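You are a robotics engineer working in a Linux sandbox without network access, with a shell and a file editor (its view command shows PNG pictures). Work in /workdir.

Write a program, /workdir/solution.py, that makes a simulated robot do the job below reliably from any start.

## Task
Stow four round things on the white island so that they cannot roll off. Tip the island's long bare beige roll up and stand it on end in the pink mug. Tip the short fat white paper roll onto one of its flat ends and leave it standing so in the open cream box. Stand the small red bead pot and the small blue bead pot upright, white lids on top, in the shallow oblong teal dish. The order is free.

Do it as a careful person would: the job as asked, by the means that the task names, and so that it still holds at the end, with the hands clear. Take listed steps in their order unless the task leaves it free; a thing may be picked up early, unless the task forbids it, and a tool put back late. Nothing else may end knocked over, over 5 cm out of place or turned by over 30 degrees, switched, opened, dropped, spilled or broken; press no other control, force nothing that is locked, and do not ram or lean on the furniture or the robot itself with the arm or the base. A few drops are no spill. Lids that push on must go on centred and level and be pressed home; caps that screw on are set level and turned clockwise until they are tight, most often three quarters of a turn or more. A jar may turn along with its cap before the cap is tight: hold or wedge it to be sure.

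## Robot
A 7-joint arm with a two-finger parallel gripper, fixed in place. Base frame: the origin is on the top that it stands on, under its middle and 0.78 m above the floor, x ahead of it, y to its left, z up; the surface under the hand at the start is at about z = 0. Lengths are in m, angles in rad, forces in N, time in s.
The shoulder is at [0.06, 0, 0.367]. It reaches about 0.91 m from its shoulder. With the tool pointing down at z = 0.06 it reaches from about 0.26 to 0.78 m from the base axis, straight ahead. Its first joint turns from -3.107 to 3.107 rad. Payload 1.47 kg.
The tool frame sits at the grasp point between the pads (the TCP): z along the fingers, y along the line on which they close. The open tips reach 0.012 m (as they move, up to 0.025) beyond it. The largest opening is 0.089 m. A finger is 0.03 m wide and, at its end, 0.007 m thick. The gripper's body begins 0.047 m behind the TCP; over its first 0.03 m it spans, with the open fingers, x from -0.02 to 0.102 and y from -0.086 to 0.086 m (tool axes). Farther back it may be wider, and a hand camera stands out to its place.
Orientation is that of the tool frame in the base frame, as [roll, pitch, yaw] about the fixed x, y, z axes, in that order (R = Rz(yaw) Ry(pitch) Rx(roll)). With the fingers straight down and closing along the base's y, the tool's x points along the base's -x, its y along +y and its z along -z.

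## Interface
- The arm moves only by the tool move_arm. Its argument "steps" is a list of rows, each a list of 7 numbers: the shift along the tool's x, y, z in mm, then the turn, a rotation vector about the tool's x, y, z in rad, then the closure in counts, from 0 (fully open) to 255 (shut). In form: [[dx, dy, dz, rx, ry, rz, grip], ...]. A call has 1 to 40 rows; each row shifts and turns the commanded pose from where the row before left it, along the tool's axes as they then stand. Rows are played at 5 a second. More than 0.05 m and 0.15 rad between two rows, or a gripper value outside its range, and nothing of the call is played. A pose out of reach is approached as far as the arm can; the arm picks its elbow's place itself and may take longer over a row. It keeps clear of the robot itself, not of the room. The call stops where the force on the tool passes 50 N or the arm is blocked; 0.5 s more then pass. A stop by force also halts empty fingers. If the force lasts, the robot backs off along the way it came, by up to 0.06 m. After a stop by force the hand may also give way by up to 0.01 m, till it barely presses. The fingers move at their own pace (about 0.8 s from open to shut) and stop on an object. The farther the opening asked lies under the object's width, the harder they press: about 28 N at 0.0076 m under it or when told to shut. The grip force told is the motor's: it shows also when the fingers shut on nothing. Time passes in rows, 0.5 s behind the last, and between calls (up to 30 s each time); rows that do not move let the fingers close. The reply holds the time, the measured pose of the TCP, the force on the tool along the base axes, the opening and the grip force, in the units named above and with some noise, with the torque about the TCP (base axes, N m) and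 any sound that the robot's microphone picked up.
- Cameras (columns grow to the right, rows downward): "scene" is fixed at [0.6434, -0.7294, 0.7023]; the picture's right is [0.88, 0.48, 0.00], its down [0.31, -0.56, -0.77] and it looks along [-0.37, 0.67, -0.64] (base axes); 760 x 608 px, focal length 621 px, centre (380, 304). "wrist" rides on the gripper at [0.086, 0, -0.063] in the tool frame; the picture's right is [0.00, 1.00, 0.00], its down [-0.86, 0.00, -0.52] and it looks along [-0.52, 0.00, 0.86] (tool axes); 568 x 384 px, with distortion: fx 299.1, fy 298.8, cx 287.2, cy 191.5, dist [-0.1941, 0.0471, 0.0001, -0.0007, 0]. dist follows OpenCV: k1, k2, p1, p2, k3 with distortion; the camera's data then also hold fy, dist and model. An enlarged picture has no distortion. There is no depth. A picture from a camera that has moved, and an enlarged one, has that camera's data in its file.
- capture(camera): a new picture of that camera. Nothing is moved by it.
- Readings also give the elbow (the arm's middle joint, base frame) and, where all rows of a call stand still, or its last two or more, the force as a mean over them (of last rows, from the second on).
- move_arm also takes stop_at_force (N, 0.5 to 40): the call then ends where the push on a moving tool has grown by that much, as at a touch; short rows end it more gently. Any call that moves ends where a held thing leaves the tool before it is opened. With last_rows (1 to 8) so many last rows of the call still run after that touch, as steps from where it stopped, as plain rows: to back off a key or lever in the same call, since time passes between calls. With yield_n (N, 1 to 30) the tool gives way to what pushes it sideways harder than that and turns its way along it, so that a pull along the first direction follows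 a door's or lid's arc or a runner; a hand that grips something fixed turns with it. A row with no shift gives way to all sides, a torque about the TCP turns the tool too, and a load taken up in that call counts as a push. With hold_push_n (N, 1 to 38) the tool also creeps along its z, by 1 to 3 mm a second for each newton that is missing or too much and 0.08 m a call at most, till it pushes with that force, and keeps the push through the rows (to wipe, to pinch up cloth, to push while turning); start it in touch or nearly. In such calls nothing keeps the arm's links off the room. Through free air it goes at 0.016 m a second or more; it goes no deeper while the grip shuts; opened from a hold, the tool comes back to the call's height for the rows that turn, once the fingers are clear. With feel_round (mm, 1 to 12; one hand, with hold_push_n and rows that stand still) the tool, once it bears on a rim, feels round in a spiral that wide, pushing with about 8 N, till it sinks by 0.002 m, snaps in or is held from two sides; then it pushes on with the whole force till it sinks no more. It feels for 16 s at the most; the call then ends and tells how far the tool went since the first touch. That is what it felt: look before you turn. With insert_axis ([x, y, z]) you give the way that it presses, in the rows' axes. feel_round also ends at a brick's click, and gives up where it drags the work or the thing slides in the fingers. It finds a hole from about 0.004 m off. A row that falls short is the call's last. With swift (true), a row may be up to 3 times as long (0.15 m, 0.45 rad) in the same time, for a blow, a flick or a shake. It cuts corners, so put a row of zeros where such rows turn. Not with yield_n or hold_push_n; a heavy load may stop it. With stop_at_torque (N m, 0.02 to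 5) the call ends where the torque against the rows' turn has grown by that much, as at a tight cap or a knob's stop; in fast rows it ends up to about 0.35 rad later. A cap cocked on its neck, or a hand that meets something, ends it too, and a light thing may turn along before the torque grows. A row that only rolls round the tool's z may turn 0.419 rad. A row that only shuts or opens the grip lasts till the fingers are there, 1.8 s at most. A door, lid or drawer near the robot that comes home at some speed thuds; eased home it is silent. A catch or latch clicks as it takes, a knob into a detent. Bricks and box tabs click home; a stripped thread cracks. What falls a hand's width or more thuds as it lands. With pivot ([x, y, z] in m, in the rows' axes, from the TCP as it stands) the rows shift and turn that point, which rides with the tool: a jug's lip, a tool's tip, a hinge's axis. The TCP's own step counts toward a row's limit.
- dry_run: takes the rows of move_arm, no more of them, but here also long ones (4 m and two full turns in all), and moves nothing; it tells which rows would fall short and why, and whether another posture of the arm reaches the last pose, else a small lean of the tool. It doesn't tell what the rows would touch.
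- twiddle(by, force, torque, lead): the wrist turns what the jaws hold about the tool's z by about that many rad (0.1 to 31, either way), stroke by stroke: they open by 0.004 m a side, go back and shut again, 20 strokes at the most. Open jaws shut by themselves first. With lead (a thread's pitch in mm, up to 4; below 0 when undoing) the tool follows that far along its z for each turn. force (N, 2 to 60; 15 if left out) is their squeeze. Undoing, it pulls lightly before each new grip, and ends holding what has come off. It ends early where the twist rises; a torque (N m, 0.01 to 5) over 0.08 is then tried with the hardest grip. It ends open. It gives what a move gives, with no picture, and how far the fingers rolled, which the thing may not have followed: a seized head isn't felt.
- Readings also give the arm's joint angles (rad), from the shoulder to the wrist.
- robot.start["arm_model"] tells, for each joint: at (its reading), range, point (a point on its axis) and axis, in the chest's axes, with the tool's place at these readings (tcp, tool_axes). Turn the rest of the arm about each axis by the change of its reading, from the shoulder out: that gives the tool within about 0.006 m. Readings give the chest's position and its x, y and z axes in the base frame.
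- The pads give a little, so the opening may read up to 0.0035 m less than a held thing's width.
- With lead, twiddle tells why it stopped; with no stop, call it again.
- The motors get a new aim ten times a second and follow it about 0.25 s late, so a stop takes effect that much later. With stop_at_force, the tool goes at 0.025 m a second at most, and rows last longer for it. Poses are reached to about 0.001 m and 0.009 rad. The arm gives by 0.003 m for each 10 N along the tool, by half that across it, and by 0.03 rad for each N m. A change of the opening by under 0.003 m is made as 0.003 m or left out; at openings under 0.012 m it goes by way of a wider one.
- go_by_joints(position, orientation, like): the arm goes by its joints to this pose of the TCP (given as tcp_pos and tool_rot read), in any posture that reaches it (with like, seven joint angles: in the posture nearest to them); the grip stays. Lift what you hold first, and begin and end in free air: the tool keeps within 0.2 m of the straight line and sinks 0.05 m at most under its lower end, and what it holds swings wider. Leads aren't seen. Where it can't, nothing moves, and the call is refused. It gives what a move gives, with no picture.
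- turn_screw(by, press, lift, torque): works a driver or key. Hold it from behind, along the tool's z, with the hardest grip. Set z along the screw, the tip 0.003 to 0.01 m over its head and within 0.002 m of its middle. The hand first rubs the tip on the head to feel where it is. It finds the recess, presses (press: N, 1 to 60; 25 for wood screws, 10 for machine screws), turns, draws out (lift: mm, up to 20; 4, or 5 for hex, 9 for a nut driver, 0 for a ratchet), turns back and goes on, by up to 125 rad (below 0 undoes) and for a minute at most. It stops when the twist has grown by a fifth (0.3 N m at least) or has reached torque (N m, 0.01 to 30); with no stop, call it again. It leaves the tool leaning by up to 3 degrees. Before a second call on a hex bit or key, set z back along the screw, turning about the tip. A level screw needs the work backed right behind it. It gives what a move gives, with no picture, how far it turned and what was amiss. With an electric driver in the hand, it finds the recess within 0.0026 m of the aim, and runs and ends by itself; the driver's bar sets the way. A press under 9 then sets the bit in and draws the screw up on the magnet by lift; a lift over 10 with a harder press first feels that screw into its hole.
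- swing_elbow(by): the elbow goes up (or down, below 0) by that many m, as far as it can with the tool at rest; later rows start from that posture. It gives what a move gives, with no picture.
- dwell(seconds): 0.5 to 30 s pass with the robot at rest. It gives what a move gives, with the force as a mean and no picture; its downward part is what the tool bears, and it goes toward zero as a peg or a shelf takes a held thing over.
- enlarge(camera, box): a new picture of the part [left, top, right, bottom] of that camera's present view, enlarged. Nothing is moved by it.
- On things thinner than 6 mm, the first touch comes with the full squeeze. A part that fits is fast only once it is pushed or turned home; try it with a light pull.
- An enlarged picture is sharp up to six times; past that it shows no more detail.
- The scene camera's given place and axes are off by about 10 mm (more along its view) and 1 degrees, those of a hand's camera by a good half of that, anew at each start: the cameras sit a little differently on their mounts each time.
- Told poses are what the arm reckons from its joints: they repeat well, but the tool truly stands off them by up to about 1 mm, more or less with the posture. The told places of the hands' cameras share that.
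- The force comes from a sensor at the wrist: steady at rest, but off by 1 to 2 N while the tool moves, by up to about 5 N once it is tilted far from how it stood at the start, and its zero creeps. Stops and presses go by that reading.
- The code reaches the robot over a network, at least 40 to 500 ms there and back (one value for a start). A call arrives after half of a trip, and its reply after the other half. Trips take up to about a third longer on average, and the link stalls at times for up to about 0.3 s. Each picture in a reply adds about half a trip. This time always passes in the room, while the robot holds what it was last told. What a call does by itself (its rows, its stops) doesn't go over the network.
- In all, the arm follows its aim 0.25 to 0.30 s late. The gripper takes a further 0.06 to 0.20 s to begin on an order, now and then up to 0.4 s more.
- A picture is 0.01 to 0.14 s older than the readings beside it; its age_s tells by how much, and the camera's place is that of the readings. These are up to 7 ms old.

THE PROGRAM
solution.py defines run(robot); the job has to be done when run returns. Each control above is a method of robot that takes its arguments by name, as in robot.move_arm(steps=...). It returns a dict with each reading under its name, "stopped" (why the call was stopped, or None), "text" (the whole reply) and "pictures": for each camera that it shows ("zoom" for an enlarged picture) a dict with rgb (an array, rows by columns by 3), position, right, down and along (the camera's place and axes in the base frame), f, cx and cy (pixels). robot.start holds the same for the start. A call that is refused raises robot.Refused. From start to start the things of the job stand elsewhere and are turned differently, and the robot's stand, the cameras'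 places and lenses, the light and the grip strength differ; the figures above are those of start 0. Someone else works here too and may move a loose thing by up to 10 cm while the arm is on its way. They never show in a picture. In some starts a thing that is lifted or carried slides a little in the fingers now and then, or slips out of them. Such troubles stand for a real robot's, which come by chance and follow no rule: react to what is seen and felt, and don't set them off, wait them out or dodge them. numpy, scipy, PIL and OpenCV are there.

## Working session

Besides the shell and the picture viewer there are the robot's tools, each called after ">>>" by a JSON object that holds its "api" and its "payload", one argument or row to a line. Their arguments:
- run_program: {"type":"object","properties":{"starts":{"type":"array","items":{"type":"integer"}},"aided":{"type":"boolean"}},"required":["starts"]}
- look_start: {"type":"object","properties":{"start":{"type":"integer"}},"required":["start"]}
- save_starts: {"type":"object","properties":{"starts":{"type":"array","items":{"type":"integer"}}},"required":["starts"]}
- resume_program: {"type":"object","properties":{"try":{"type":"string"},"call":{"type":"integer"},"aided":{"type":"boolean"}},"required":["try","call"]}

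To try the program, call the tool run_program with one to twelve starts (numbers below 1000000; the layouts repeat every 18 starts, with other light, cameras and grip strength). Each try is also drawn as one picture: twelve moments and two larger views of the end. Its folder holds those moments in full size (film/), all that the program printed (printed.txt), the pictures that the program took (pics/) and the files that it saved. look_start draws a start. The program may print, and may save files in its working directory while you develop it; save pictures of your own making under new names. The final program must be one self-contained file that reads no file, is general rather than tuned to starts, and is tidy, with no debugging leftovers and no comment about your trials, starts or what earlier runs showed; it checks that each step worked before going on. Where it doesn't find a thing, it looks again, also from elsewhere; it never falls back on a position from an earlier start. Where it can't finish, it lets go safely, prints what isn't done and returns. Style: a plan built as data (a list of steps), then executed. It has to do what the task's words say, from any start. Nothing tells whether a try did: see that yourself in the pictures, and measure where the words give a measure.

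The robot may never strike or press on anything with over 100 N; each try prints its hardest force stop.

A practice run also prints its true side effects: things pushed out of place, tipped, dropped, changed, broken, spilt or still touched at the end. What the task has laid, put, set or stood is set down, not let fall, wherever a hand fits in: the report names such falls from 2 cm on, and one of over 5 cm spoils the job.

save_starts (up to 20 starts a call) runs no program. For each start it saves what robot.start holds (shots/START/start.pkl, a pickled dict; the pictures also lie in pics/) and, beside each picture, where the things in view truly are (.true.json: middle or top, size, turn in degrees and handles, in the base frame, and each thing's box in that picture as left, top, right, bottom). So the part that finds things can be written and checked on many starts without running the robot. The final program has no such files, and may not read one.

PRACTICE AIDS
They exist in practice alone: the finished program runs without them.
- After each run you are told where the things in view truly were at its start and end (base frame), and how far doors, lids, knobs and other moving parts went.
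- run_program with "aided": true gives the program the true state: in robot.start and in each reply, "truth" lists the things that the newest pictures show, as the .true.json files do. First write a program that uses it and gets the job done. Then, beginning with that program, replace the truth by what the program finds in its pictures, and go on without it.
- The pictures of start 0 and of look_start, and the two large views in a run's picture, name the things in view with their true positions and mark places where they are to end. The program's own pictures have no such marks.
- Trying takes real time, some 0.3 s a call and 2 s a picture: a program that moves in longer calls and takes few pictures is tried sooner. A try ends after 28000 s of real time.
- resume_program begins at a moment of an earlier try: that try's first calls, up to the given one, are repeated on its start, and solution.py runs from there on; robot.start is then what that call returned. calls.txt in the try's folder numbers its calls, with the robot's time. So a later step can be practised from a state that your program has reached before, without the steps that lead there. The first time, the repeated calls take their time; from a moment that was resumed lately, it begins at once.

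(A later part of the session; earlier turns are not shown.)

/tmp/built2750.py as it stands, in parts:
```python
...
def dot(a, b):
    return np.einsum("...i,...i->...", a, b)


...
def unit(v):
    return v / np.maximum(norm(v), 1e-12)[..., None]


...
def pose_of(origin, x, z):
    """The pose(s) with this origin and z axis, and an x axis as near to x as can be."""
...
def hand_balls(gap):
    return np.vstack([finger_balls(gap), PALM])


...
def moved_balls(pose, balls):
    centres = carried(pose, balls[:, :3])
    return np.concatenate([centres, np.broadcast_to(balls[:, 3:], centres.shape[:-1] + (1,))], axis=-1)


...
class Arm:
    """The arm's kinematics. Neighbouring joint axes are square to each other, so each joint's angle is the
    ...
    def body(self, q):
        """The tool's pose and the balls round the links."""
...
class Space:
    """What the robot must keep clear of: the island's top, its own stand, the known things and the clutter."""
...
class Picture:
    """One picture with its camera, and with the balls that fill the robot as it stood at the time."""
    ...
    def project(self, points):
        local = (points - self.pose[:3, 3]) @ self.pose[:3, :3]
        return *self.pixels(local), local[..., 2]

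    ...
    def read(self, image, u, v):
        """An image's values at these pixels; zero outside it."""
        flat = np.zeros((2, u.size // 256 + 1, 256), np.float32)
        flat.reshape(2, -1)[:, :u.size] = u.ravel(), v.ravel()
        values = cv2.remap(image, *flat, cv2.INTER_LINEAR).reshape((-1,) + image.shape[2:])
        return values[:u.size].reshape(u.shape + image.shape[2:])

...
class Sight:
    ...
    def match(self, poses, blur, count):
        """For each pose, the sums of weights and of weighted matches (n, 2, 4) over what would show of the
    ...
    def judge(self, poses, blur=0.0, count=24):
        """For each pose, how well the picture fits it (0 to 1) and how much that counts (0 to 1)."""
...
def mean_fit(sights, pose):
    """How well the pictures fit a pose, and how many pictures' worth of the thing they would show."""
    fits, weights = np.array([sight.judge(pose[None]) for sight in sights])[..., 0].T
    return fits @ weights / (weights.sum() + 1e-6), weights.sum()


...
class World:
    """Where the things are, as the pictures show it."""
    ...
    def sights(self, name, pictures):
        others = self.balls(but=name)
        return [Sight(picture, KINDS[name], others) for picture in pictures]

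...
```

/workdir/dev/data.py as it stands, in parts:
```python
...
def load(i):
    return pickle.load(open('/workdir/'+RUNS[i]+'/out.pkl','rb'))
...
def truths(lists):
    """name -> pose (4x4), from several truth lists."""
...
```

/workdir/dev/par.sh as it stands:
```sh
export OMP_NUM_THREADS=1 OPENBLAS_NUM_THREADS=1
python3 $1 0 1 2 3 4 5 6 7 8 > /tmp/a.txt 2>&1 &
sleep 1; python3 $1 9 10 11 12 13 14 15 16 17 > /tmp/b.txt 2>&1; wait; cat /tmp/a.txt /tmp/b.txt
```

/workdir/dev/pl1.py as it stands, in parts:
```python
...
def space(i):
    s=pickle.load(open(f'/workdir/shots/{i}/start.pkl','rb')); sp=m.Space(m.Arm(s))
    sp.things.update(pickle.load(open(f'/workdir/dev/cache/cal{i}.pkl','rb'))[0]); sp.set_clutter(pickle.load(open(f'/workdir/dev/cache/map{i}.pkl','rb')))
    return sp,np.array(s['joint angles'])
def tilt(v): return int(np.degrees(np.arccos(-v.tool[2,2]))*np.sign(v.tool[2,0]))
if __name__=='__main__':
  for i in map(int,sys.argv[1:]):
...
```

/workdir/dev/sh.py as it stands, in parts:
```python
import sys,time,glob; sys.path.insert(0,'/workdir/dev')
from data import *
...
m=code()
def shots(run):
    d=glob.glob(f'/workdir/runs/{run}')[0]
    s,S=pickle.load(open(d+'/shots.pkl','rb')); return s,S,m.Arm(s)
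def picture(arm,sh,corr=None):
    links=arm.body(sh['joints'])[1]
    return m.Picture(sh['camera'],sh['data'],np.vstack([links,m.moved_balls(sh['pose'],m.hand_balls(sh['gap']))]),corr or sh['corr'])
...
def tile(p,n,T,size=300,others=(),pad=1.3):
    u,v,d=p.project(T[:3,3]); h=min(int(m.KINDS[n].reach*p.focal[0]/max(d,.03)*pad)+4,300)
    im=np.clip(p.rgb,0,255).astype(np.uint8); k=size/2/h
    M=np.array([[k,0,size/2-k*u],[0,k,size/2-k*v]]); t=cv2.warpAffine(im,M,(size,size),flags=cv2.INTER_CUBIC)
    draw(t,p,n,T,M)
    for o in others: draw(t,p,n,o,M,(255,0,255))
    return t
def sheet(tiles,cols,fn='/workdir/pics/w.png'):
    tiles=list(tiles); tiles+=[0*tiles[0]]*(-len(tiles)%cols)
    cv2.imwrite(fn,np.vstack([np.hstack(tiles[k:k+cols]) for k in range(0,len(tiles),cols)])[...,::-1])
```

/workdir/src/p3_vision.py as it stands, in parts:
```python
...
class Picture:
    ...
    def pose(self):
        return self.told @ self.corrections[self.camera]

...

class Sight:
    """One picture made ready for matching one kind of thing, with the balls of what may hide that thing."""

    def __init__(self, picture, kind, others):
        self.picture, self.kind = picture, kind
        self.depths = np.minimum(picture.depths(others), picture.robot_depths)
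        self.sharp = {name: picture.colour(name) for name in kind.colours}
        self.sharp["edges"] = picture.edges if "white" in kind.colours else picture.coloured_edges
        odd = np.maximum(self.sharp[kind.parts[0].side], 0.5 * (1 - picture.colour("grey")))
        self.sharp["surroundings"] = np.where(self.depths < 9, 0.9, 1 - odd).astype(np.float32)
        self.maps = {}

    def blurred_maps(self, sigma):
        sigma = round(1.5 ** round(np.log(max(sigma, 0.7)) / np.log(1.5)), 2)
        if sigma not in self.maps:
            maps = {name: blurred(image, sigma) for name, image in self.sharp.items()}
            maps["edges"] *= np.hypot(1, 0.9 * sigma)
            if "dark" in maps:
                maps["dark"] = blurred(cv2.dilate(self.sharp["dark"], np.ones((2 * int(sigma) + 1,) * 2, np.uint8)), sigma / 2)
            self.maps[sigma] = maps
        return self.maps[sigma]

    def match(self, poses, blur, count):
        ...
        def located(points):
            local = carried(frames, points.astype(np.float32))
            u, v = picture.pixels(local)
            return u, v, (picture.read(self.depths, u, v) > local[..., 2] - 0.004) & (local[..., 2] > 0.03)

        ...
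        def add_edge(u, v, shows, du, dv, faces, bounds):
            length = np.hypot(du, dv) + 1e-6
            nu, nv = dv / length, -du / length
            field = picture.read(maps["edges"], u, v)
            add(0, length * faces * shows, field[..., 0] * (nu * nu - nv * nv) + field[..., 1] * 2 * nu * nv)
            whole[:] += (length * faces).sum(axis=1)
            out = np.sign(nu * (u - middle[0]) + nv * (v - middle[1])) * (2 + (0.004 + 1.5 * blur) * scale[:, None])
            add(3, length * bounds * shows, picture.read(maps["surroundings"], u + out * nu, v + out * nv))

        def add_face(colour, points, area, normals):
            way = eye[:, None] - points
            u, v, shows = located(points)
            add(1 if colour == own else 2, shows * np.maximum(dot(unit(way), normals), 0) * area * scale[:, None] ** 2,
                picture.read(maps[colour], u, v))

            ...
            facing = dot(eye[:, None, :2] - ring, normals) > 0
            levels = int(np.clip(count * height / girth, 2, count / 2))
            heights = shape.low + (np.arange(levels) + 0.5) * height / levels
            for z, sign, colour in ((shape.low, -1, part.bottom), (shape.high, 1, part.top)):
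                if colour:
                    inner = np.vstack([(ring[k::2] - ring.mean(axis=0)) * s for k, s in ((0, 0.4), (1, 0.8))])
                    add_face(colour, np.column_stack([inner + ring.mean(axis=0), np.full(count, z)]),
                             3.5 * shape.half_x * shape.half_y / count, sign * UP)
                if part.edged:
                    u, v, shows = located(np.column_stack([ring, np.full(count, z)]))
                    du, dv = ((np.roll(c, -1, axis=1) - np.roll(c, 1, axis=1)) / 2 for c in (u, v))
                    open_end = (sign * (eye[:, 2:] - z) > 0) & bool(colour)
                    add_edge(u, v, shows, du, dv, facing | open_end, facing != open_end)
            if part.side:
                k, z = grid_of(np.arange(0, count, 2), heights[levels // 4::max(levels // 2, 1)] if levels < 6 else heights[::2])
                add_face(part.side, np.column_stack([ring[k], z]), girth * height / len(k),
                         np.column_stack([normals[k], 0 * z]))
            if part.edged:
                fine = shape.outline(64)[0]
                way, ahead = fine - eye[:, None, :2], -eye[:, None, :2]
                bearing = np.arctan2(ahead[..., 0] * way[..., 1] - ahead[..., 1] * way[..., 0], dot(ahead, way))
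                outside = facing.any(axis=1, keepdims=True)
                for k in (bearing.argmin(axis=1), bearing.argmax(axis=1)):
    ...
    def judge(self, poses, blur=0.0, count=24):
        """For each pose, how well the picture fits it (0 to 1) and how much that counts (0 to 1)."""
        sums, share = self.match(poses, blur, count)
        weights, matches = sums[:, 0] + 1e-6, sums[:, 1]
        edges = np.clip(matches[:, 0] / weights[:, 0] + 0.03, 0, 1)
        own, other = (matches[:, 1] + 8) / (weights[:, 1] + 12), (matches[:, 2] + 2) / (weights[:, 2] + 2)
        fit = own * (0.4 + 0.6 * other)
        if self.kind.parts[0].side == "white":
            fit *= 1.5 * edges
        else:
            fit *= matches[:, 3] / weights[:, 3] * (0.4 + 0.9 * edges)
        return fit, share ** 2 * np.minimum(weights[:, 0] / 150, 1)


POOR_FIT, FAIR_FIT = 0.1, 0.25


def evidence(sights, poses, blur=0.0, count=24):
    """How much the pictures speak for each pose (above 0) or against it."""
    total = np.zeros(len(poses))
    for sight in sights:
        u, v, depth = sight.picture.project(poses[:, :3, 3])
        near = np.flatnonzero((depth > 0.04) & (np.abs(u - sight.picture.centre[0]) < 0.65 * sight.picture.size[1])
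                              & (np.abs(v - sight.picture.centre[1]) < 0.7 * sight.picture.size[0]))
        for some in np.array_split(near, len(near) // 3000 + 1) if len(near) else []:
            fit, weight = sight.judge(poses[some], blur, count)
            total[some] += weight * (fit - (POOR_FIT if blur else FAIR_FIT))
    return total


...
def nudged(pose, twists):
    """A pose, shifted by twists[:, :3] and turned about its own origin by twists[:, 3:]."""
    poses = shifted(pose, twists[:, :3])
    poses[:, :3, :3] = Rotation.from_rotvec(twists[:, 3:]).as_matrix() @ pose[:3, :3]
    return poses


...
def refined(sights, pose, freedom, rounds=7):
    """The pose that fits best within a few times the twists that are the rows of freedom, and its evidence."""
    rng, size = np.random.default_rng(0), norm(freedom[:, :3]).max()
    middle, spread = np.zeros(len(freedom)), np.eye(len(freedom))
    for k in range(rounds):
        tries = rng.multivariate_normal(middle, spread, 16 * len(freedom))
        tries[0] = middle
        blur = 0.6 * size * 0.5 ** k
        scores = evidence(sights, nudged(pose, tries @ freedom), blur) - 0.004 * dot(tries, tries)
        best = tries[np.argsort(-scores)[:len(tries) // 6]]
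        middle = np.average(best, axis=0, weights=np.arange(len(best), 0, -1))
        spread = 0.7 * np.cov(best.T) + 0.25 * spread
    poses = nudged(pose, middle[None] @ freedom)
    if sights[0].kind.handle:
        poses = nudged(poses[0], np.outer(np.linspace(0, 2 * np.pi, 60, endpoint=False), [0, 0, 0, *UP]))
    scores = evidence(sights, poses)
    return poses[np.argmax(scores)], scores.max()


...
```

```bash
cd /workdir && cat > dev/st1.py <<'EOF'
import sys; sys.path.insert(0,'/workdir/dev')
from sh import *
def survey(i):
    s,out=load(i); arm=m.Arm(s); things,corr=pickle.load(open(f'/workdir/dev/cache/cal{i}.pkl','rb'))
    P=[]
    for c,p,q,t in out:
        tool,links=arm.body(np.array(q)); P.append(m.Picture(c,p,np.vstack([links,m.moved_balls(tool,m.hand_balls(m.OPEN_GAP))]),corr))
    w=m.World(m.Space(arm)); w.things.update(things); w.corrections.update(corr)
    return w,P,truths([o[3] for o in out])[0]
if __name__=='__main__':
  for i in map(int,sys.argv[1:]):
    w,P,T=survey(i); line=f'{i:2d}'
    for n in m.KINDS:
        S=w.sights(n,P); f=np.array([s.judge(w.things[n][None]) for s in S])[...,0]
        C=np.array([s.match(w.things[n][None],0,24)[0][0] for s in S]); c=(C[:,1]/(C[:,0]+1e-6)).T@f[:,1]/f[:,1].sum()
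        line+=f'|{n[:4]} {m.mean_fit(S,w.things[n])[0]:.2f} {f[f[:,1]>0.4,0].min():.2f} e{c[0]:.2f} o{c[1]:.2f} s{c[3]:.2f}'.replace('0.','.')
    print(line,flush=True)
EOF
sh dev/par.sh dev/st1.py; grep -v "red pot\| pic \|go_by\|find " runs/009_start0/log.txt | sed -n '/plan paper/,$p' | cut -c1-200 | head -70
```

```text
 0|dish .79 .58 e.46 o.94 s1.00|mug .71 .54 e.51 o.85 s.94|box .83 .73 e.46 o.99 s1.00|red  .39 .05 e.31 o.58 s.92|blue .43 .19 e.32 o.64 s.94|long .81 .64 e.53 o.91 s1.00|pape .56 .31 e.41 o.99 s.01
 1|dish .84 .70 e.49 o.97 s.99|mug .60 .25 e.46 o.82 s.87|box .80 .76 e.43 o.99 s.99|red  .42 .34 e.33 o.66 s.90|blue .36 .05 e.30 o.51 s.94|long .82 .63 e.54 o.95 s.99|pape .58 .37 e.41 o.96 s.09
 2|dish .84 .67 e.50 o.96 s1.00|mug .67 .33 e.48 o.83 s.93|box .81 .73 e.44 o.99 s.99|red  .34 .06 e.29 o.53 s.92|blue .35 .13 e.30 o.55 s.91|long .80 .59 e.53 o.93 s.99|pape .69 .34 e.45 o.99 s.02
 3|dish .87 .74 e.52 o.97 s.99|mug .69 .44 e.52 o.84 s.92|box .84 .79 e.47 o.99 s.99|red  .39 .07 e.35 o.58 s.90|blue .37 .08 e.31 o.56 s.92|long .72 .58 e.54 o.88 s.92|pape .62 .40 e.45 o1.00 s.00
 4|dish .83 .69 e.49 o.96 s1.00|mug .70 .58 e.52 o.88 s.89|box .84 .82 e.48 o.99 s.99|red  .40 .05 e.31 o.57 s.95|blue .42 .04 e.33 o.60 s.94|long .78 .69 e.52 o.91 s.97|pape .66 .38 e.43 o.98 s.06
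 5|dish .82 .76 e.48 o.96 s1.00|mug .63 .33 e.53 o.86 s.84|box .83 .79 e.45 o1.00 s1.00|red  .39 .10 e.33 o.58 s.89|blue .41 .06 e.32 o.59 s.94|long .78 .66 e.55 o.92 s.93|pape .70 .55 e.45 o.98 s.05
 6|dish .81 .71 e.47 o.95 s1.00|mug .62 .31 e.48 o.84 s.87|box .82 .74 e.44 o1.00 s1.00|red  .42 .15 e.33 o.59 s.93|blue .41 .29 e.30 o.65 s.92|long .78 .72 e.52 o.90 s1.00|pape .66 .45 e.44 o.98 s.00
 7|dish .80 .69 e.48 o.93 s1.00|mug .71 .64 e.53 o.85 s.93|box .83 .69 e.46 o1.00 s.99|red  .40 .33 e.35 o.62 s.88|blue .37 .04 e.34 o.53 s.92|long .81 .70 e.53 o.94 s.97|pape .64 .47 e.45 o.97 s.03
 8|dish .76 .65 e.44 o.95 s.98|mug .64 .27 e.44 o.85 s.91|box .82 .74 e.44 o.99 s1.00|red  .41 .12 e.31 o.60 s.90|blue .37 .10 e.28 o.58 s.90|long .84 .76 e.55 o.94 s1.00|pape .66 .44 e.43 o.98 s.04
 9|dish .83 .74 e.50 o.96 s.99|mug .73 .36 e.55 o.82 s.96|box .84 .78 e.48 o1.00 s.99|red  .41 .04 e.35 o.58 s.94|blue .46 .29 e.34 o.68 s.93|long .76 .50 e.54 o.92 s.92|pape .65 .53 e.43 o.99 s.10
10|dish .78 .70 e.46 o.94 s.99|mug .56 .41 e.52 o.84 s.74|box .83 .78 e.45 o.99 s1.00|red  .33 .05 e.30 o.52 s.90|blue .32 .21 e.28 o.50 s.90|long .72 .67 e.52 o.90 s.95|pape .69 .49 e.45 o.99 s.00
11|dish .81 .76 e.48 o.95 s1.00|mug .73 .44 e.54 o.85 s.94|box .80 .74 e.43 o.99 s.99|red  .35 .05 e.33 o.54 s.90|blue .44 .27 e.32 o.65 s.94|long .74 .65 e.52 o.89 s.95|pape .68 .43 e.47 o.94 s.05
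12|dish .88 .69 e.55 o.95 s1.00|mug .66 .61 e.51 o.87 s.87|box .85 .83 e.48 o1.00 s1.00|red  .37 .05 e.35 o.53 s.91|blue .40 .15 e.33 o.56 s.93|long .81 .73 e.54 o.94 s1.00|pape .63 .45 e.43 o.96 s.03
13|dish .82 .69 e.49 o.94 s1.00|mug .68 .52 e.51 o.89 s.86|box .84 .77 e.47 o.99 s1.00|red  .44 .08 e.35 o.60 s.95|blue .39 .28 e.32 o.61 s.91|long .79 .75 e.52 o.94 s1.00|pape .59 .40 e.42 o.94 s.04
14|dish .82 .72 e.49 o.95 s1.00|mug .71 .48 e.53 o.86 s.92|box .83 .78 e.46 o1.00 s.99|red  .39 .05 e.33 o.57 s.92|blue .43 .06 e.34 o.62 s.93|long .72 .54 e.51 o.86 s.96|pape .66 .39 e.42 o.99 s.03
15|dish .81 .71 e.49 o.94 s1.00|mug .74 .43 e.54 o.89 s.92|box .81 .78 e.44 o.99 s.99|red  .41 .09 e.32 o.59 s.92|blue .45 .28 e.35 o.65 s.93|long .81 .78 e.54 o.92 s1.00|pape .70 .47 e.46 o.97 s.04
16|dish .81 .62 e.51 o.94 s.96|mug .63 .30 e.50 o.78 s.93|box .84 .75 e.47 o.99 s1.00|red  .43 .07 e.35 o.57 s.97|blue .43 .11 e.34 o.60 s.95|long .84 .75 e.55 o.94 s1.00|pape .64 .49 e.45 o.98 s.13
17|dish .87 .78 e.53 o.97 s1.00|mug .70 .40 e.55 o.80 s.95|box .83 .78 e.45 o1.00 s1.00|red  .34 .05 e.32 o.54 s.88|blue .37 .06 e.34 o.53 s.91|long .73 .58 e.51 o.91 s.93|pape .60 .31 e.42 o.99 s.06
 688.4 cpu  238 plan paper roll
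      take cost 0.7 tcp [0.605, -0.029, 0.042] z[0.16, 0.54, -0.82] hold [0.023, 0.0, 0.024] z[-0.87, 0.0, -0.5]
      leave cost 0.9 tcp [0.519, -0.144, 0.075] z[-0.61, -0.61, -0.5] hold [0.023, 0.0, 0.024] z[-0.87, 0.0, -0.5]
 688.4 cpu  238    move_arm 1 {} tcp [0.462, 0.143, 0.104] F [-0.2, -0.5, -1.6] gap 0.088   
 706.9 cpu  239 recheck paper roll True d[0, 1, 0] a0.1 fit 0.48 w1.2 -> fit 0.71 w1.2
 706.9 cpu  239    move_arm 1 {} tcp [0.591, -0.078, 0.116] F [-0.3, 0.5, 0.1] gap 0.088   
 708.5 cpu  239    move_arm 19 {'stop_at_force': 5} tcp [0.605, -0.028, 0.042] F [-0.3, 0.5, 0.3] gap 0.088   
 712.9 cpu  239    move_arm 1 {} tcp [0.606, -0.029, 0.043] F [0.0, 0.3, 0.3] gap 0.0652   
 714.6 cpu  239    move_arm 2 {} tcp [0.605, -0.028, 0.056] F [-0.2, 0.7, -0.9] gap 0.0652   
 715.6 cpu  239    move_arm 2 {} tcp [0.604, -0.028, 0.072] F [-0.1, 0.6, -0.8] gap 0.0652   
 716.6 cpu  239    move_arm 7 {} tcp [0.606, -0.029, 0.121] F [-0.2, 0.6, -0.8] gap 0.0652   
 718.6 cpu  240 best_near paper roll d[0, 0, 0] a2.5 fit 0.35 w1.0 -> 0.47407215350846144 [0.626, -0.004, 0.112] z[-0.68, -0.73, 0.04]
 724.5 cpu  241 best_near paper roll d[0, 0, -2] a2.5 fit 0.37 w1.5 -> 0.5321947303898035 [0.511, -0.151, 0.118] z[0.0, 0.0, 1.0]
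 724.5 cpu  241 recheck box True d[-1, 1, 0] a0.0 fit 0.80 w0.7 -> fit 0.84 w0.8
 724.5 cpu  242    move_arm 1 {} tcp [0.519, -0.141, 0.154] F [-0.1, -0.3, -2.1] gap 0.0652   
 726.9 cpu  242    move_arm 14 {'stop_at_force': 4} tcp [0.52, -0.141, 0.089] F [0.0, -0.2, -2.0] gap 0.0652   
 730.3 cpu  242    move_arm 24 {'stop_at_force': 3} tcp [0.52, -0.141, 0.078] F [-0.4, -0.3, -0.7] gap 0.0652 stopped in row 15: the force on the tool changed by as much as was asked; the commanded po
 733.8 cpu  242 lower paper roll True dz 0.7
 733.8 cpu  242    move_arm 1 {} tcp [0.52, -0.141, 0.077] F [0.0, -0.2, -1.0] gap 0.0836   
 735.0 cpu  242    move_arm 18 {'stop_at_force': 8} tcp [0.575, -0.086, 0.123] F [0.0, -0.3, -1.0] gap 0.0836   
 739.2 cpu  242 best_near paper roll d[-1, 2, 0] a2.2 fit 0.52 w1.0 -> 0.6202072073693435 [0.511, -0.146, 0.044] z[0.01, -0.04, 1.0]
 739.2 cpu  243 carry_out paper roll stowed=True
 739.2 cpu  244 plan long roll
      take cost 0.4 tcp [0.272, 0.309, 0.032] z[0.0, -0.0, -1.0] hold [-0.005, 0.0, 0.011] z[-1.0, 0.0, 0.0]
      leave cost 0.1 tcp [0.484, 0.016, 0.137] z[-0.26, -0.97, 0.0] hold [-0.005, 0.0, 0.011] z[-1.0, 0.0, 0.0]
 739.2 cpu  244    move_arm 1 {} tcp [0.575, -0.086, 0.123] F [0.1, -0.1, -1.0] gap 0.0696   
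 748.7 cpu  245 recheck long roll True d[2, -2, 0] a0.2 fit 0.81 w1.5 -> fit 0.86 w1.6
 748.7 cpu  245    move_arm 1 {} tcp [0.274, 0.308, 0.122] F [0.1, 0.2, -0.1] gap 0.0696   
 751.1 cpu  245    move_arm 19 {'stop_at_force': 5} tcp [0.274, 0.309, 0.032] F [0.3, 0.1, -0.1] gap 0.0696   
 755.5 cpu  245    move_arm 1 {} tcp [0.274, 0.309, 0.032] F [0.3, 0.0, 0.1] gap 0.042   
 757.4 cpu  245    move_arm 2 {} tcp [0.274, 0.307, 0.046] F [0.1, 0.1, -0.9] gap 0.042   
 758.4 cpu  245    move_arm 2 {} tcp [0.274, 0.307, 0.061] F [0.0, 0.1, -0.7] gap 0.042   
 759.4 cpu  245    move_arm 7 {} tcp [0.273, 0.308, 0.112] F [0.0, 0.2, -0.7] gap 0.042   
 761.4 cpu  246 best_near long roll d[-4, 2, -2] a0.2 fit 0.66 w0.8 -> 0.7609754117445017 [0.274, 0.308, 0.098] z[0.9, -0.43, 0.0]
 767.8 cpu  246 best_near long roll d[0, 2, -1] a0.5 fit 0.73 w0.9 -> 0.8001241414582759 [0.481, 0.005, 0.259] z[-0.0, -0.01, 1.0]
 767.8 cpu  246 recheck mug True d[0, 1, 0] a0.0 fit 0.75 w0.8 -> fit 0.77 w0.8
 767.8 cpu  247    move_arm 1 {} tcp [0.483, 0.018, 0.266] F [-0.3, -0.4, -2.3] gap 0.042   
 769.3 cpu  247    move_arm 23 {'stop_at_force': 4} tcp [0.482, 0.017, 0.153] F [-0.1, -0.4, -2.3] gap 0.0416   
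 774.5 cpu  247    move_arm 23 {'stop_at_force': 3} tcp [0.483, 0.017, 0.14] F [-0.3, -0.4, -1.2] gap 0.0416 stopped in row 16: the force on the tool changed by as much as was asked; the commanded pos
 778.4 cpu  247 lower long roll True dz -3.2
 778.4 cpu  247    move_arm 1 {} tcp [0.483, 0.017, 0.14] F [-0.2, -0.3, -1.6] gap 0.0596   
 779.6 cpu  247    move_arm 18 {'stop_at_force': 8} tcp [0.507, 0.104, 0.139] F [-0.2, -0.5, -1.6] gap 0.0596   
 783.8 cpu  247 best_near long roll d[-1, 2, -2] a0.2 fit 0.75 w0.8 -> 0.7834180238810412 [0.479, 0.008, 0.137] z[0.0, -0.01, 1.0]
 783.8 cpu  247 carry_out long roll stowed=True
      take cost 1.1 tcp [0.454, 0.136, 0.06] z[0.6, 0.22, -0.77] hold [-0.012, 0.0, 0.026] z[0.64, 0.0, -0.77]
      leave cost 1.0 tcp [0.362, -0.322, 0.064] z[0.56, -0.32, -0.77] hold [-0.012, 0.0, 0.026] z[0.64, 0.0, -0.77]
 975.3 cpu  321    move_arm 1 {} tcp [0.582, 0.391, 0.325] F [-0.2, -0.2, -0.6] gap 0.0636   
      take cost 1.1 tcp [0.457, 0.136, 0.055] z[0.63, 0.11, -0.77] hold [-0.012, 0.0, 0.02] z[0.64, 0.0, -0.77]
      leave cost 1.0 tcp [0.365, -0.326, 0.059] z[0.64, -0.0, -0.77] hold [-0.012, 0.0, 0.02] z[0.64, 0.0, -0.77]
1107.0 cpu  370    move_arm 1 {} tcp [0.437, 0.398, 0.348] F [-0.5, -0.2, -0.7] gap 0.0636   
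1219.0 cpu  420 plan blue pot
      take cost 0.4 tcp [0.22, -0.247, 0.054] z[-0.09, 0.76, -0.64] hold [-0.015, 0.0, 0.017] z[0.77, 0.0, -0.64]
      leave cost 0.7 tcp [0.365, -0.328, 0.058] z[0.66, 0.38, -0.64] hold [-0.015, 0.0, 0.017] z[0.77, 0.0, -0.64]
1219.0 cpu  420    move_arm 1 {} tcp [0.029, 0.619, 0.422] F [0.0, 1.0, 0.3] gap 0.0636   
1244.7 cpu  421 recheck blue pot False d[0, 0, 0] a0.0 fit 0.16 w1.1 -> fit 0.16 w1.1
1264.9 cpu  425 best_near blue pot d[0, 0, 0] a0.0 fit 0.41 w5.8 -> 0.4104371253122201 [0.219, -0.243, 0.032] z[0.0, 0.0, 1.0]
1264.9 cpu  429 plan blue pot
      take cost 0.3 tcp [0.219, -0.252, 0.058] z[0.04, 0.76, -0.64] hold [-0.015, 0.0, 0.023] z[0.77, 0.0, -0.64]
      leave cost 0.6 tcp [0.362, -0.332, 0.062] z[0.54, 0.54, -0.64] hold [-0.015, 0.0, 0.023] z[0.77, 0.0, -0.64]
1264.9 cpu  429    move_arm 1 {} tcp [-0.001, -0.179, 0.386] F [-0.4, 0.3, -0.9] gap 0.0636   
1276.7 cpu  430 recheck blue pot True d[0, 0, 0] a0.0 fit 0.30 w1.6 -> fit 0.30 w1.6
1276.7 cpu  430    move_arm 1 {} tcp [0.215, -0.321, 0.116] F [-0.3, 1.4, 0.4] gap 0.0636   
1278.3 cpu  430    move_arm 18 {'stop_at_force': 5} tcp [0.22, -0.252, 0.058] F [-0.1, 1.4, 0.6] gap 0.0636   
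1283.3 cpu  430    move_arm 1 {} tcp [0.22, -0.252, 0.058] F [-0.3, 1.2, 0.7] gap 0.0352   
1285.3 cpu  430    move_arm 2 {} tcp [0.219, -0.252, 0.073] F [-0.1, 1.3, -0.2] gap 0.0352   
1286.3 cpu  430    move_arm 2 {} tcp [0.218, -0.252, 0.087] F [-0.3, 1.3, -0.2] gap 0.0352   
1287.3 cpu  430    move_arm 7 {} tcp [0.219, -0.252, 0.138] F [-0.2, 1.2, -0.1] gap 0.0352   
1289.2 cpu  431 best_near blue pot d[0, 0, 0] a0.0 fit 0.32 w0.4 -> 0.31868951168623144 [0.22, -0.244, 0.112] z[0.0, 0.0, 1.0]
1291.5 cpu  432 best_near blue pot d[0, 0, 6] a0.6 fit 0.34 w0.5 -> 0.37735018290897904 [0.369, -0.326, 0.099] z[-0.01, -0.01, 1.0]
1291.5 cpu  432 recheck dish True d[0, 0, 0] a0.0 fit 0.82 w0.7 -> fit 0.82 w0.7
```

```bash
cd /workdir && cat > /tmp/a.py <<'EOF'
import sys; sys.path.insert(0,'/workdir/dev')
from sh import *
s,S,arm=shots('009_start0')
T=[]
for k,sh in enumerate(S):
    if sh['camera']=='map' or not(1240<sh['clock']<1246 or 1275<sh['clock']<1312) or sh['camera']=='scene' and sh['clock']>1280: continue
    p=picture(arm,sh); w=m.World(m.Space(arm)); w.things.update(sh['things']); n='blue pot'
    if n not in w.things: continue
    P=w.things[n]; si=w.sights(n,[p])[0]
    sums,share=si.match(P[None],0,24)
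    u,v,d=p.project(P[:3,3]+[0,0,-0.015]); 
    print(k,sh['clock'],p.camera,n,'edges own other surr',(sums[0,1]/(sums[0,0]+1e-6)).round(2),'share %.2f'%share[0],'hue/sat',[round(float(p.read(c,np.array([u]),np.array([v]))[0]),2) for c in p.chroma],P[:3,3].round(3),[t['centre'] for t in sh['truth'] if t['name']=='sealed bead pot'])
    T.append(tile(p,n,P,pad=1.8))
sheet(T,5)
EOF
python3 /tmp/a.py; grep -n "no clear way" -B4 runs/009_start0/log.txt | head -20 | cut -c1-200; sed -n '/carry_out red pot/,/plan paper/p' runs/009_start0/log.txt | head -40 | cut -c1-200
```

```text
304 1244.7 scene blue pot edges own other surr [0.35 0.69 1.   0.92] share 0.46 hue/sat [-145.57, 0.04] [ 0.22  -0.243  0.032] [[0.461, 0.137, 0.032], [0.219, -0.245, 0.032]]
305 1244.7 wrist blue pot edges own other surr [0.14 0.21 1.   0.91] share 1.00 hue/sat [-114.23, 0.01] [ 0.22  -0.243  0.032] [[0.461, 0.137, 0.032], [0.219, -0.245, 0.032]]
312 1276.7 scene blue pot edges own other surr [0.34 0.79 0.99 0.94] share 0.75 hue/sat [-142.66, 0.54] [ 0.219 -0.243  0.032] [[0.461, 0.137, 0.032], [0.219, -0.245, 0.032]]
313 1276.7 wrist blue pot edges own other surr [0.15 0.3  1.   0.89] share 1.00 hue/sat [-105.98, 0.01] [ 0.219 -0.243  0.032] [[0.461, 0.137, 0.032], [0.219, -0.245, 0.032]]
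315 1289.2 wrist blue pot edges own other surr [0.08 0.   1.   0.95] share 0.62 hue/sat [43.28, 0.04] [ 0.22  -0.244  0.112] [[0.461, 0.137, 0.032], [0.219, -0.245, 0.112]]
317 1291.5 wrist blue pot edges own other surr [0.18 0.   1.   0.9 ] share 0.62 hue/sat [46.28, 0.04] [ 0.369 -0.326  0.093] [[0.461, 0.137, 0.032], [0.367, -0.327, 0.093]]
319 1297.6 wrist blue pot edges own other surr [0.18 0.   0.99 0.9 ] share 0.83 hue/sat [40.43, 0.04] [ 0.368 -0.327  0.043] [[0.461, 0.137, 0.032], [0.367, -0.328, 0.037]]
321 1303.7 wrist blue pot edges own other surr [0.22 0.16 0.82 0.9 ] share 1.00 hue/sat [-113.73, 0.01] [ 0.368 -0.327  0.043] [[0.461, 0.137, 0.032], [0.367, -0.328, 0.037]]
323 1309.9 wrist blue pot edges own other surr [0.35 0.55 0.96 0.91] share 1.00 hue/sat [-150.58, 0.05] [ 0.373 -0.319  0.035] [[0.461, 0.137, 0.032], [0.367, -0.328, 0.037]]
 647.4 cpu  194 carry_out red pot stowed=False
 647.4 cpu  197 plan blue pot
      take cost 0.2 tcp [0.222, -0.245, 0.055] z[-0.51, 0.4, -0.77] hold [-0.012, 0.0, 0.02] z[0.64, 0.0, -0.77]
      leave cost 1.0 tcp [0.371, -0.328, 0.059] z[-0.56, 0.32, -0.77] hold [-0.012, 0.0, 0.02] z[0.64, 0.0, -0.77]
 647.4 cpu  197    move_arm 1 {} tcp [0.462, 0.143, 0.104] F [-0.4, -0.5, -1.4] gap 0.0632   
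 651.3 cpu  205 plan blue pot
      take cost 0.2 tcp [0.222, -0.246, 0.055] z[-0.39, 0.51, -0.77] hold [-0.012, 0.0, 0.02] z[0.64, 0.0, -0.77]
      leave cost 1.1 tcp [0.371, -0.328, 0.059] z[-0.56, 0.32, -0.77] hold [-0.012, 0.0, 0.02] z[0.64, 0.0, -0.77]
 651.3 cpu  205    move_arm 1 {} tcp [0.462, 0.143, 0.104] F [-0.4, -0.6, -1.4] gap 0.0632   
 660.2 cpu  214 plan blue pot
      take cost 0.3 tcp [0.223, -0.245, 0.055] z[-0.59, 0.25, -0.77] hold [-0.012, 0.0, 0.02] z[0.64, 0.0, -0.77]
      leave cost 1.0 tcp [0.371, -0.328, 0.059] z[-0.56, 0.32, -0.77] hold [-0.012, 0.0, 0.02] z[0.64, 0.0, -0.77]
 660.2 cpu  214    move_arm 1 {} tcp [0.462, 0.143, 0.104] F [-0.3, -0.4, -1.5] gap 0.0632   
 669.5 cpu  222 plan blue pot
      take cost 0.2 tcp [0.224, -0.249, 0.06] z[-0.39, 0.51, -0.77] hold [-0.012, 0.0, 0.026] z[0.64, 0.0, -0.77]
      leave cost 1.1 tcp [0.375, -0.328, 0.064] z[-0.62, 0.17, -0.77] hold [-0.012, 0.0, 0.026] z[0.64, 0.0, -0.77]
 669.5 cpu  222    move_arm 1 {} tcp [0.462, 0.143, 0.104] F [-0.2, -0.4, -1.5] gap 0.0632   
 678.6 cpu  231 plan blue pot
      take cost 0.2 tcp [0.222, -0.245, 0.055] z[-0.51, 0.4, -0.77] hold [-0.012, 0.0, 0.02] z[0.64, 0.0, -0.77]
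      leave cost 1.1 tcp [0.371, -0.328, 0.059] z[-0.56, 0.32, -0.77] hold [-0.012, 0.0, 0.02] z[0.64, 0.0, -0.77]
 678.6 cpu  231    move_arm 1 {} tcp [0.462, 0.143, 0.104] F [-0.2, -0.4, -1.5] gap 0.0632   
 688.4 cpu  236 carry_out blue pot stowed=False
 688.4 cpu  238 plan paper roll
1219.0 cpu  417 carry_out red pot stowed=False
1219.0 cpu  420 plan blue pot
      take cost 0.4 tcp [0.22, -0.247, 0.054] z[-0.09, 0.76, -0.64] hold [-0.015, 0.0, 0.017] z[0.77, 0.0, -0.64]
      leave cost 0.7 tcp [0.365, -0.328, 0.058] z[0.66, 0.38, -0.64] hold [-0.015, 0.0, 0.017] z[0.77, 0.0, -0.64]
1219.0 cpu  420    move_arm 1 {} tcp [0.029, 0.619, 0.422] F [0.0, 1.0, 0.3] gap 0.0636   
1236.2 cpu  420    go_by_joints 0 {} tcp [0.15, 0.49, 0.335] F [0.0, 0.8, -0.1] gap 0.0636   dq 0.01
1238.0 cpu  420    go_by_joints 0 {} tcp [0.459, 0.216, 0.365] F [0.0, 1.3, 0.3] gap 0.0636   dq 0.00
1240.2 cpu  420    go_by_joints 0 {} tcp [0.496, 0.07, 0.382] F [-0.1, 1.5, 0.5] gap 0.0636   dq 0.01
1241.5 cpu  420    go_by_joints 0 {} tcp [0.348, -0.268, 0.175] F [-0.1, 1.2, 0.6] gap 0.0636   dq 0.01
1243.7 cpu  420    go_by_joints 0 {} tcp [0.229, -0.316, 0.113] F [-0.5, 0.8, 0.7] gap 0.0636   dq 0.01
1244.7 cpu  420    pic 304 scene ['take']
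1244.7 cpu  420    pic 305 wrist ['take']
1244.7 cpu  421 find blue pot 2pics None 
1244.7 cpu  421 recheck blue pot False d[0, 0, 0] a0.0 fit 0.16 w1.1 -> fit 0.16 w1.1
1244.7 cpu  421    go_by_joints 0 {} tcp [0.399, -0.185, 0.308] F [-0.1, 1.0, 0.3] gap 0.0636   dq 0.03
1248.0 cpu  421    pic 306 wrist ['hunt', 'take']
1248.0 cpu  421    go_by_joints 0 {} tcp [0.224, -0.445, 0.292] F [-0.3, 1.2, 0.6] gap 0.0636   dq 0.03
```

View /workdir/pics/w.png

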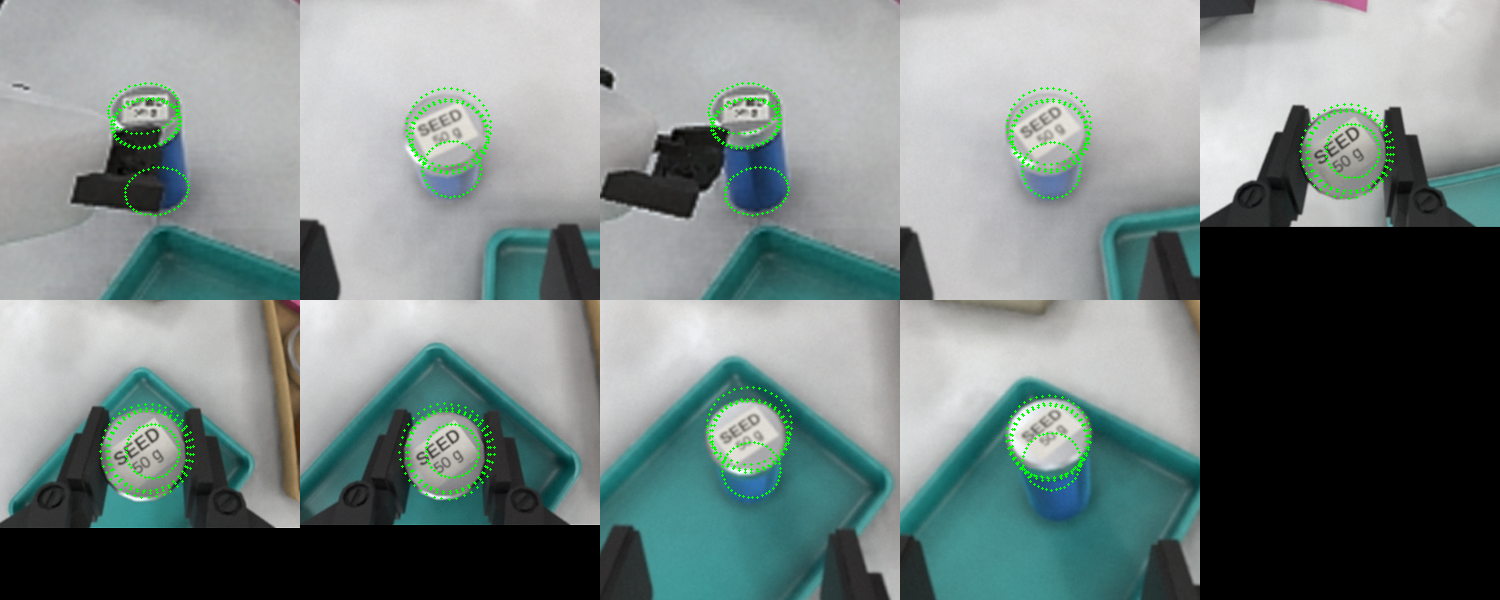

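```bash
cd /workdir && python3 - <<'EOF'
p='src/p3_vision.py'; s=open(p).read()
s=s.replace('''        self.sharp["edges"] = picture.edges if "white" in kind.colours else picture.coloured_edges
''','''        self.sharp |= {edges_of(part): getattr(picture, edges_of(part)) for part in kind.parts if part.edged}
''')
s=s.replace('''            maps["edges"] *= np.hypot(1, 0.9 * sigma)
''','''            for name in {"edges", "coloured_edges"} & set(maps):
                maps[name] *= np.hypot(1, 0.9 * sigma)
''')
s=s.replace('''class Sight:
''','''def edges_of(part):
    return "edges" if part.side in ("white", "grey") else "coloured_edges"


class Sight:
''')
s=s.replace('''field = picture.read(maps["edges"], u, v)''','''field = picture.read(maps[edges_of(part)], u, v)''')
s=s.replace('''shows * np.maximum(dot(unit(way), normals), 0) * area''','''shows * np.maximum(dot(unit(way), normals) - 0.25, 0) * area''')
s=s.replace('''                if part.edged:
                    u, v, shows = located(np.column_stack([ring, np.full(count, z)]))''','''                if part.edged and (colour or sign < 0):
                    u, v, shows = located(np.column_stack([ring, np.full(count, z)]))''')
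s=s.replace('''heights[levels // 4::max(levels // 2, 1)] if levels < 6 else heights[::2])''','''shape.low + height * np.linspace(0, 1, max(levels // 2, 2) + 2)[1:-1])''')
a=s.index("        own, other = (matches[:, 1] + 8)"); b=s.index("POOR_FIT, FAIR_FIT")
s=s[:a]+'''        own, other = matches[:, 1] / weights[:, 1], (matches[:, 2] + 2) / (weights[:, 2] + 2)
        fit, weight = 1.5 * edges, share ** 2 * np.minimum(weights[:, 0] / 150, 1)
        if self.kind.parts[0].side == "white":
            return fit * own * (0.4 + 0.6 * other), weight
        coloured = weights[:, 1] / (weights[:, 1] + 12 + 0.03 * weights[:, 2])
        fit += coloured * (own * (0.4 + 0.9 * edges) - fit)
        return fit * (0.4 + 0.6 * other) * matches[:, 3] / weights[:, 3], weight * (0.3 + 0.7 * coloured)


'''+s[b:]
s=s.replace('''def evidence(sights, poses, blur=0.0, count=24):
    """How much the pictures speak for each pose (above 0) or against it."""
    total = np.zeros(len(poses))
    for sight in sights:''','''def evidence(sights, poses, blur=0.0, count=24, limits=None):
    """How much the pictures speak for each pose (above 0) or against it. Each counts by its limit at most."""
    total = np.zeros(len(poses))
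    for sight, limit in zip(sights, limits or [1] * len(sights)):''')
s=s.replace("total[some] += weight * (fit","total[some] += np.minimum(weight, limit) * (fit")
s=s.replace('''    middle, spread = np.zeros(len(freedom)), np.eye(len(freedom))
''','''    middle, spread = np.zeros(len(freedom)), np.eye(len(freedom))
    limits = [sight.judge(pose[None])[1][0] for sight in sights]
''')
s=s.replace("scores = evidence(sights, nudged(pose, tries @ freedom), blur) -","scores = evidence(sights, nudged(pose, tries @ freedom), blur, limits=limits) -")
open(p,'w').write(s)
EOF
sh dev/par.sh dev/st1.py
cat > /tmp/b.py <<'EOF'
import sys; sys.path.insert(0,'/workdir/dev')
from sh import *
s,S,arm=shots('009_start0')
T=[]
for k,n,j in ((11,'red pot',0),(12,'red pot',0),(14,'red pot',0),(312,'blue pot',1),(313,'blue pot',1),(317,'blue pot',1),(321,'blue pot',1),(323,'blue pot',1)):
    p=picture(arm,S[k]); P=m.pose_of([t['centre'] for t in S[k]['truth'] if t['name']=='sealed bead pot'][j],m.EAST,m.UP)
    T.append(tile(p,n,P,400,pad=1.1))
sheet(T,4)
EOF
python3 /tmp/b.py
```

```text
 0|dish .82 .65 e.46 o.98 s1.00|mug .78 .63 e.51 o.94 s.94|box .84 .75 e.46 o1.00 s1.00|red  .64 .56 e.37 o.89 s.94|blue .67 .48 e.38 o.92 s.95|long .86 .70 e.53 o.97 s1.00|pape .63 .31 e.41 o.99 s.01
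 1|dish .85 .70 e.49 o.99 s.99|mug .67 .43 e.47 o.91 s.86|box .81 .77 e.43 o1.00 s.99|red  .66 .59 e.39 o.93 s.93|blue .63 .40 e.38 o.82 s.96|long .85 .66 e.54 o.98 s.99|pape .62 .38 e.41 o.96 s.09
 2|dish .86 .71 e.50 o.98 s1.00|mug .77 .52 e.49 o.94 s.93|box .81 .74 e.44 o.99 s.99|red  .61 .51 e.35 o.86 s.94|blue .60 .40 e.35 o.87 s.94|long .85 .65 e.53 o.97 s.99|pape .70 .35 e.45 o.99 s.02
 3|dish .89 .77 e.52 o.99 s.99|mug .76 .62 e.53 o.93 s.91|box .84 .79 e.47 o1.00 s.99|red  .65 .54 e.40 o.90 s.92|blue .66 .56 e.37 o.89 s.95|long .79 .63 e.54 o.95 s.92|pape .71 .40 e.45 o1.00 s.00
 4|dish .85 .72 e.49 o.98 s1.00|mug .78 .65 e.52 o.98 s.89|box .85 .82 e.48 o1.00 s.99|red  .65 .54 e.36 o.86 s.96|blue .67 .52 e.38 o.90 s.96|long .84 .79 e.52 o.97 s.97|pape .66 .38 e.43 o.98 s.06
 5|dish .84 .79 e.48 o.98 s1.00|mug .70 .61 e.54 o.94 s.83|box .83 .79 e.45 o1.00 s1.00|red  .61 .48 e.39 o.87 s.91|blue .68 .56 e.41 o.88 s.96|long .81 .70 e.55 o.96 s.93|pape .71 .55 e.45 o.99 s.05
 6|dish .83 .74 e.47 o.98 s1.00|mug .69 .52 e.48 o.93 s.87|box .82 .74 e.44 o1.00 s1.00|red  .71 .44 e.43 o.91 s.95|blue .65 .55 e.37 o.92 s.95|long .86 .77 e.52 o.98 s1.00|pape .68 .45 e.44 o.99 s.00
 7|dish .83 .72 e.48 o.97 s1.00|mug .79 .71 e.53 o.95 s.93|box .84 .70 e.46 o1.00 s.99|red  .65 .57 e.39 o.92 s.92|blue .65 .46 e.39 o.87 s.94|long .85 .79 e.53 o.98 s.97|pape .69 .52 e.45 o.97 s.03
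 8|dish .78 .69 e.44 o.98 s.98|mug .73 .52 e.44 o.97 s.92|box .82 .74 e.44 o1.00 s1.00|red  .60 .47 e.35 o.88 s.93|blue .61 .42 e.34 o.89 s.93|long .90 .82 e.55 o.99 s1.00|pape .67 .44 e.43 o.98 s.04
 9|dish .86 .76 e.50 o.99 s.99|mug .83 .62 e.56 o.91 s.96|box .85 .79 e.48 o1.00 s.99|red  .66 .54 e.39 o.87 s.96|blue .66 .47 e.37 o.94 s.96|long .81 .55 e.54 o.97 s.92|pape .69 .53 e.43 o.99 s.10
10|dish .81 .74 e.46 o.97 s.99|mug .64 .55 e.53 o.97 s.74|box .83 .79 e.45 o1.00 s1.00|red  .58 .50 e.34 o.86 s.93|blue .56 .47 e.35 o.81 s.93|long .77 .70 e.52 o.95 s.95|pape .71 .50 e.45 o.99 s.00
11|dish .83 .78 e.48 o.97 s1.00|mug .82 .59 e.55 o.95 s.94|box .81 .76 e.43 o1.00 s.99|red  .64 .53 e.39 o.85 s.93|blue .64 .53 e.36 o.91 s.96|long .80 .72 e.52 o.95 s.95|pape .71 .46 e.47 o.94 s.05
12|dish .90 .71 e.55 o.98 s1.00|mug .72 .66 e.52 o.96 s.86|box .86 .83 e.48 o1.00 s1.00|red  .67 .67 e.42 o.86 s.93|blue .66 .49 e.40 o.86 s.96|long .85 .77 e.54 o.99 s1.00|pape .66 .49 e.43 o.97 s.03
13|dish .83 .71 e.49 o.97 s1.00|mug .74 .57 e.51 o.96 s.86|box .84 .77 e.47 o1.00 s1.00|red  .68 .52 e.40 o.90 s.96|blue .64 .53 e.38 o.90 s.94|long .84 .81 e.52 o.98 s1.00|pape .63 .48 e.42 o.94 s.04
14|dish .85 .75 e.49 o.98 s1.00|mug .79 .63 e.53 o.95 s.92|box .84 .78 e.46 o1.00 s.99|red  .67 .50 e.40 o.90 s.94|blue .69 .61 e.40 o.90 s.95|long .83 .70 e.51 o.98 s.96|pape .66 .39 e.42 o.99 s.03
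15|dish .84 .74 e.49 o.97 s1.00|mug .81 .73 e.54 o.96 s.92|box .82 .78 e.44 o1.00 s.99|red  .65 .46 e.39 o.89 s.94|blue .69 .53 e.42 o.92 s.94|long .87 .83 e.54 o.98 s1.00|pape .72 .50 e.46 o.98 s.04
16|dish .83 .65 e.51 o.96 s.96|mug .75 .59 e.50 o.89 s.92|box .85 .76 e.47 o1.00 s1.00|red  .73 .60 e.43 o.90 s.98|blue .69 .48 e.41 o.89 s.97|long .89 .76 e.55 o.99 s1.00|pape .71 .50 e.45 o.99 s.13
17|dish .89 .81 e.53 o.99 s1.00|mug .82 .61 e.56 o.91 s.95|box .83 .79 e.45 o1.00 s1.00|red  .65 .51 e.40 o.89 s.92|blue .69 .47 e.42 o.87 s.94|long .78 .63 e.51 o.97 s.93|pape .65 .38 e.42 o.99 s.06
```

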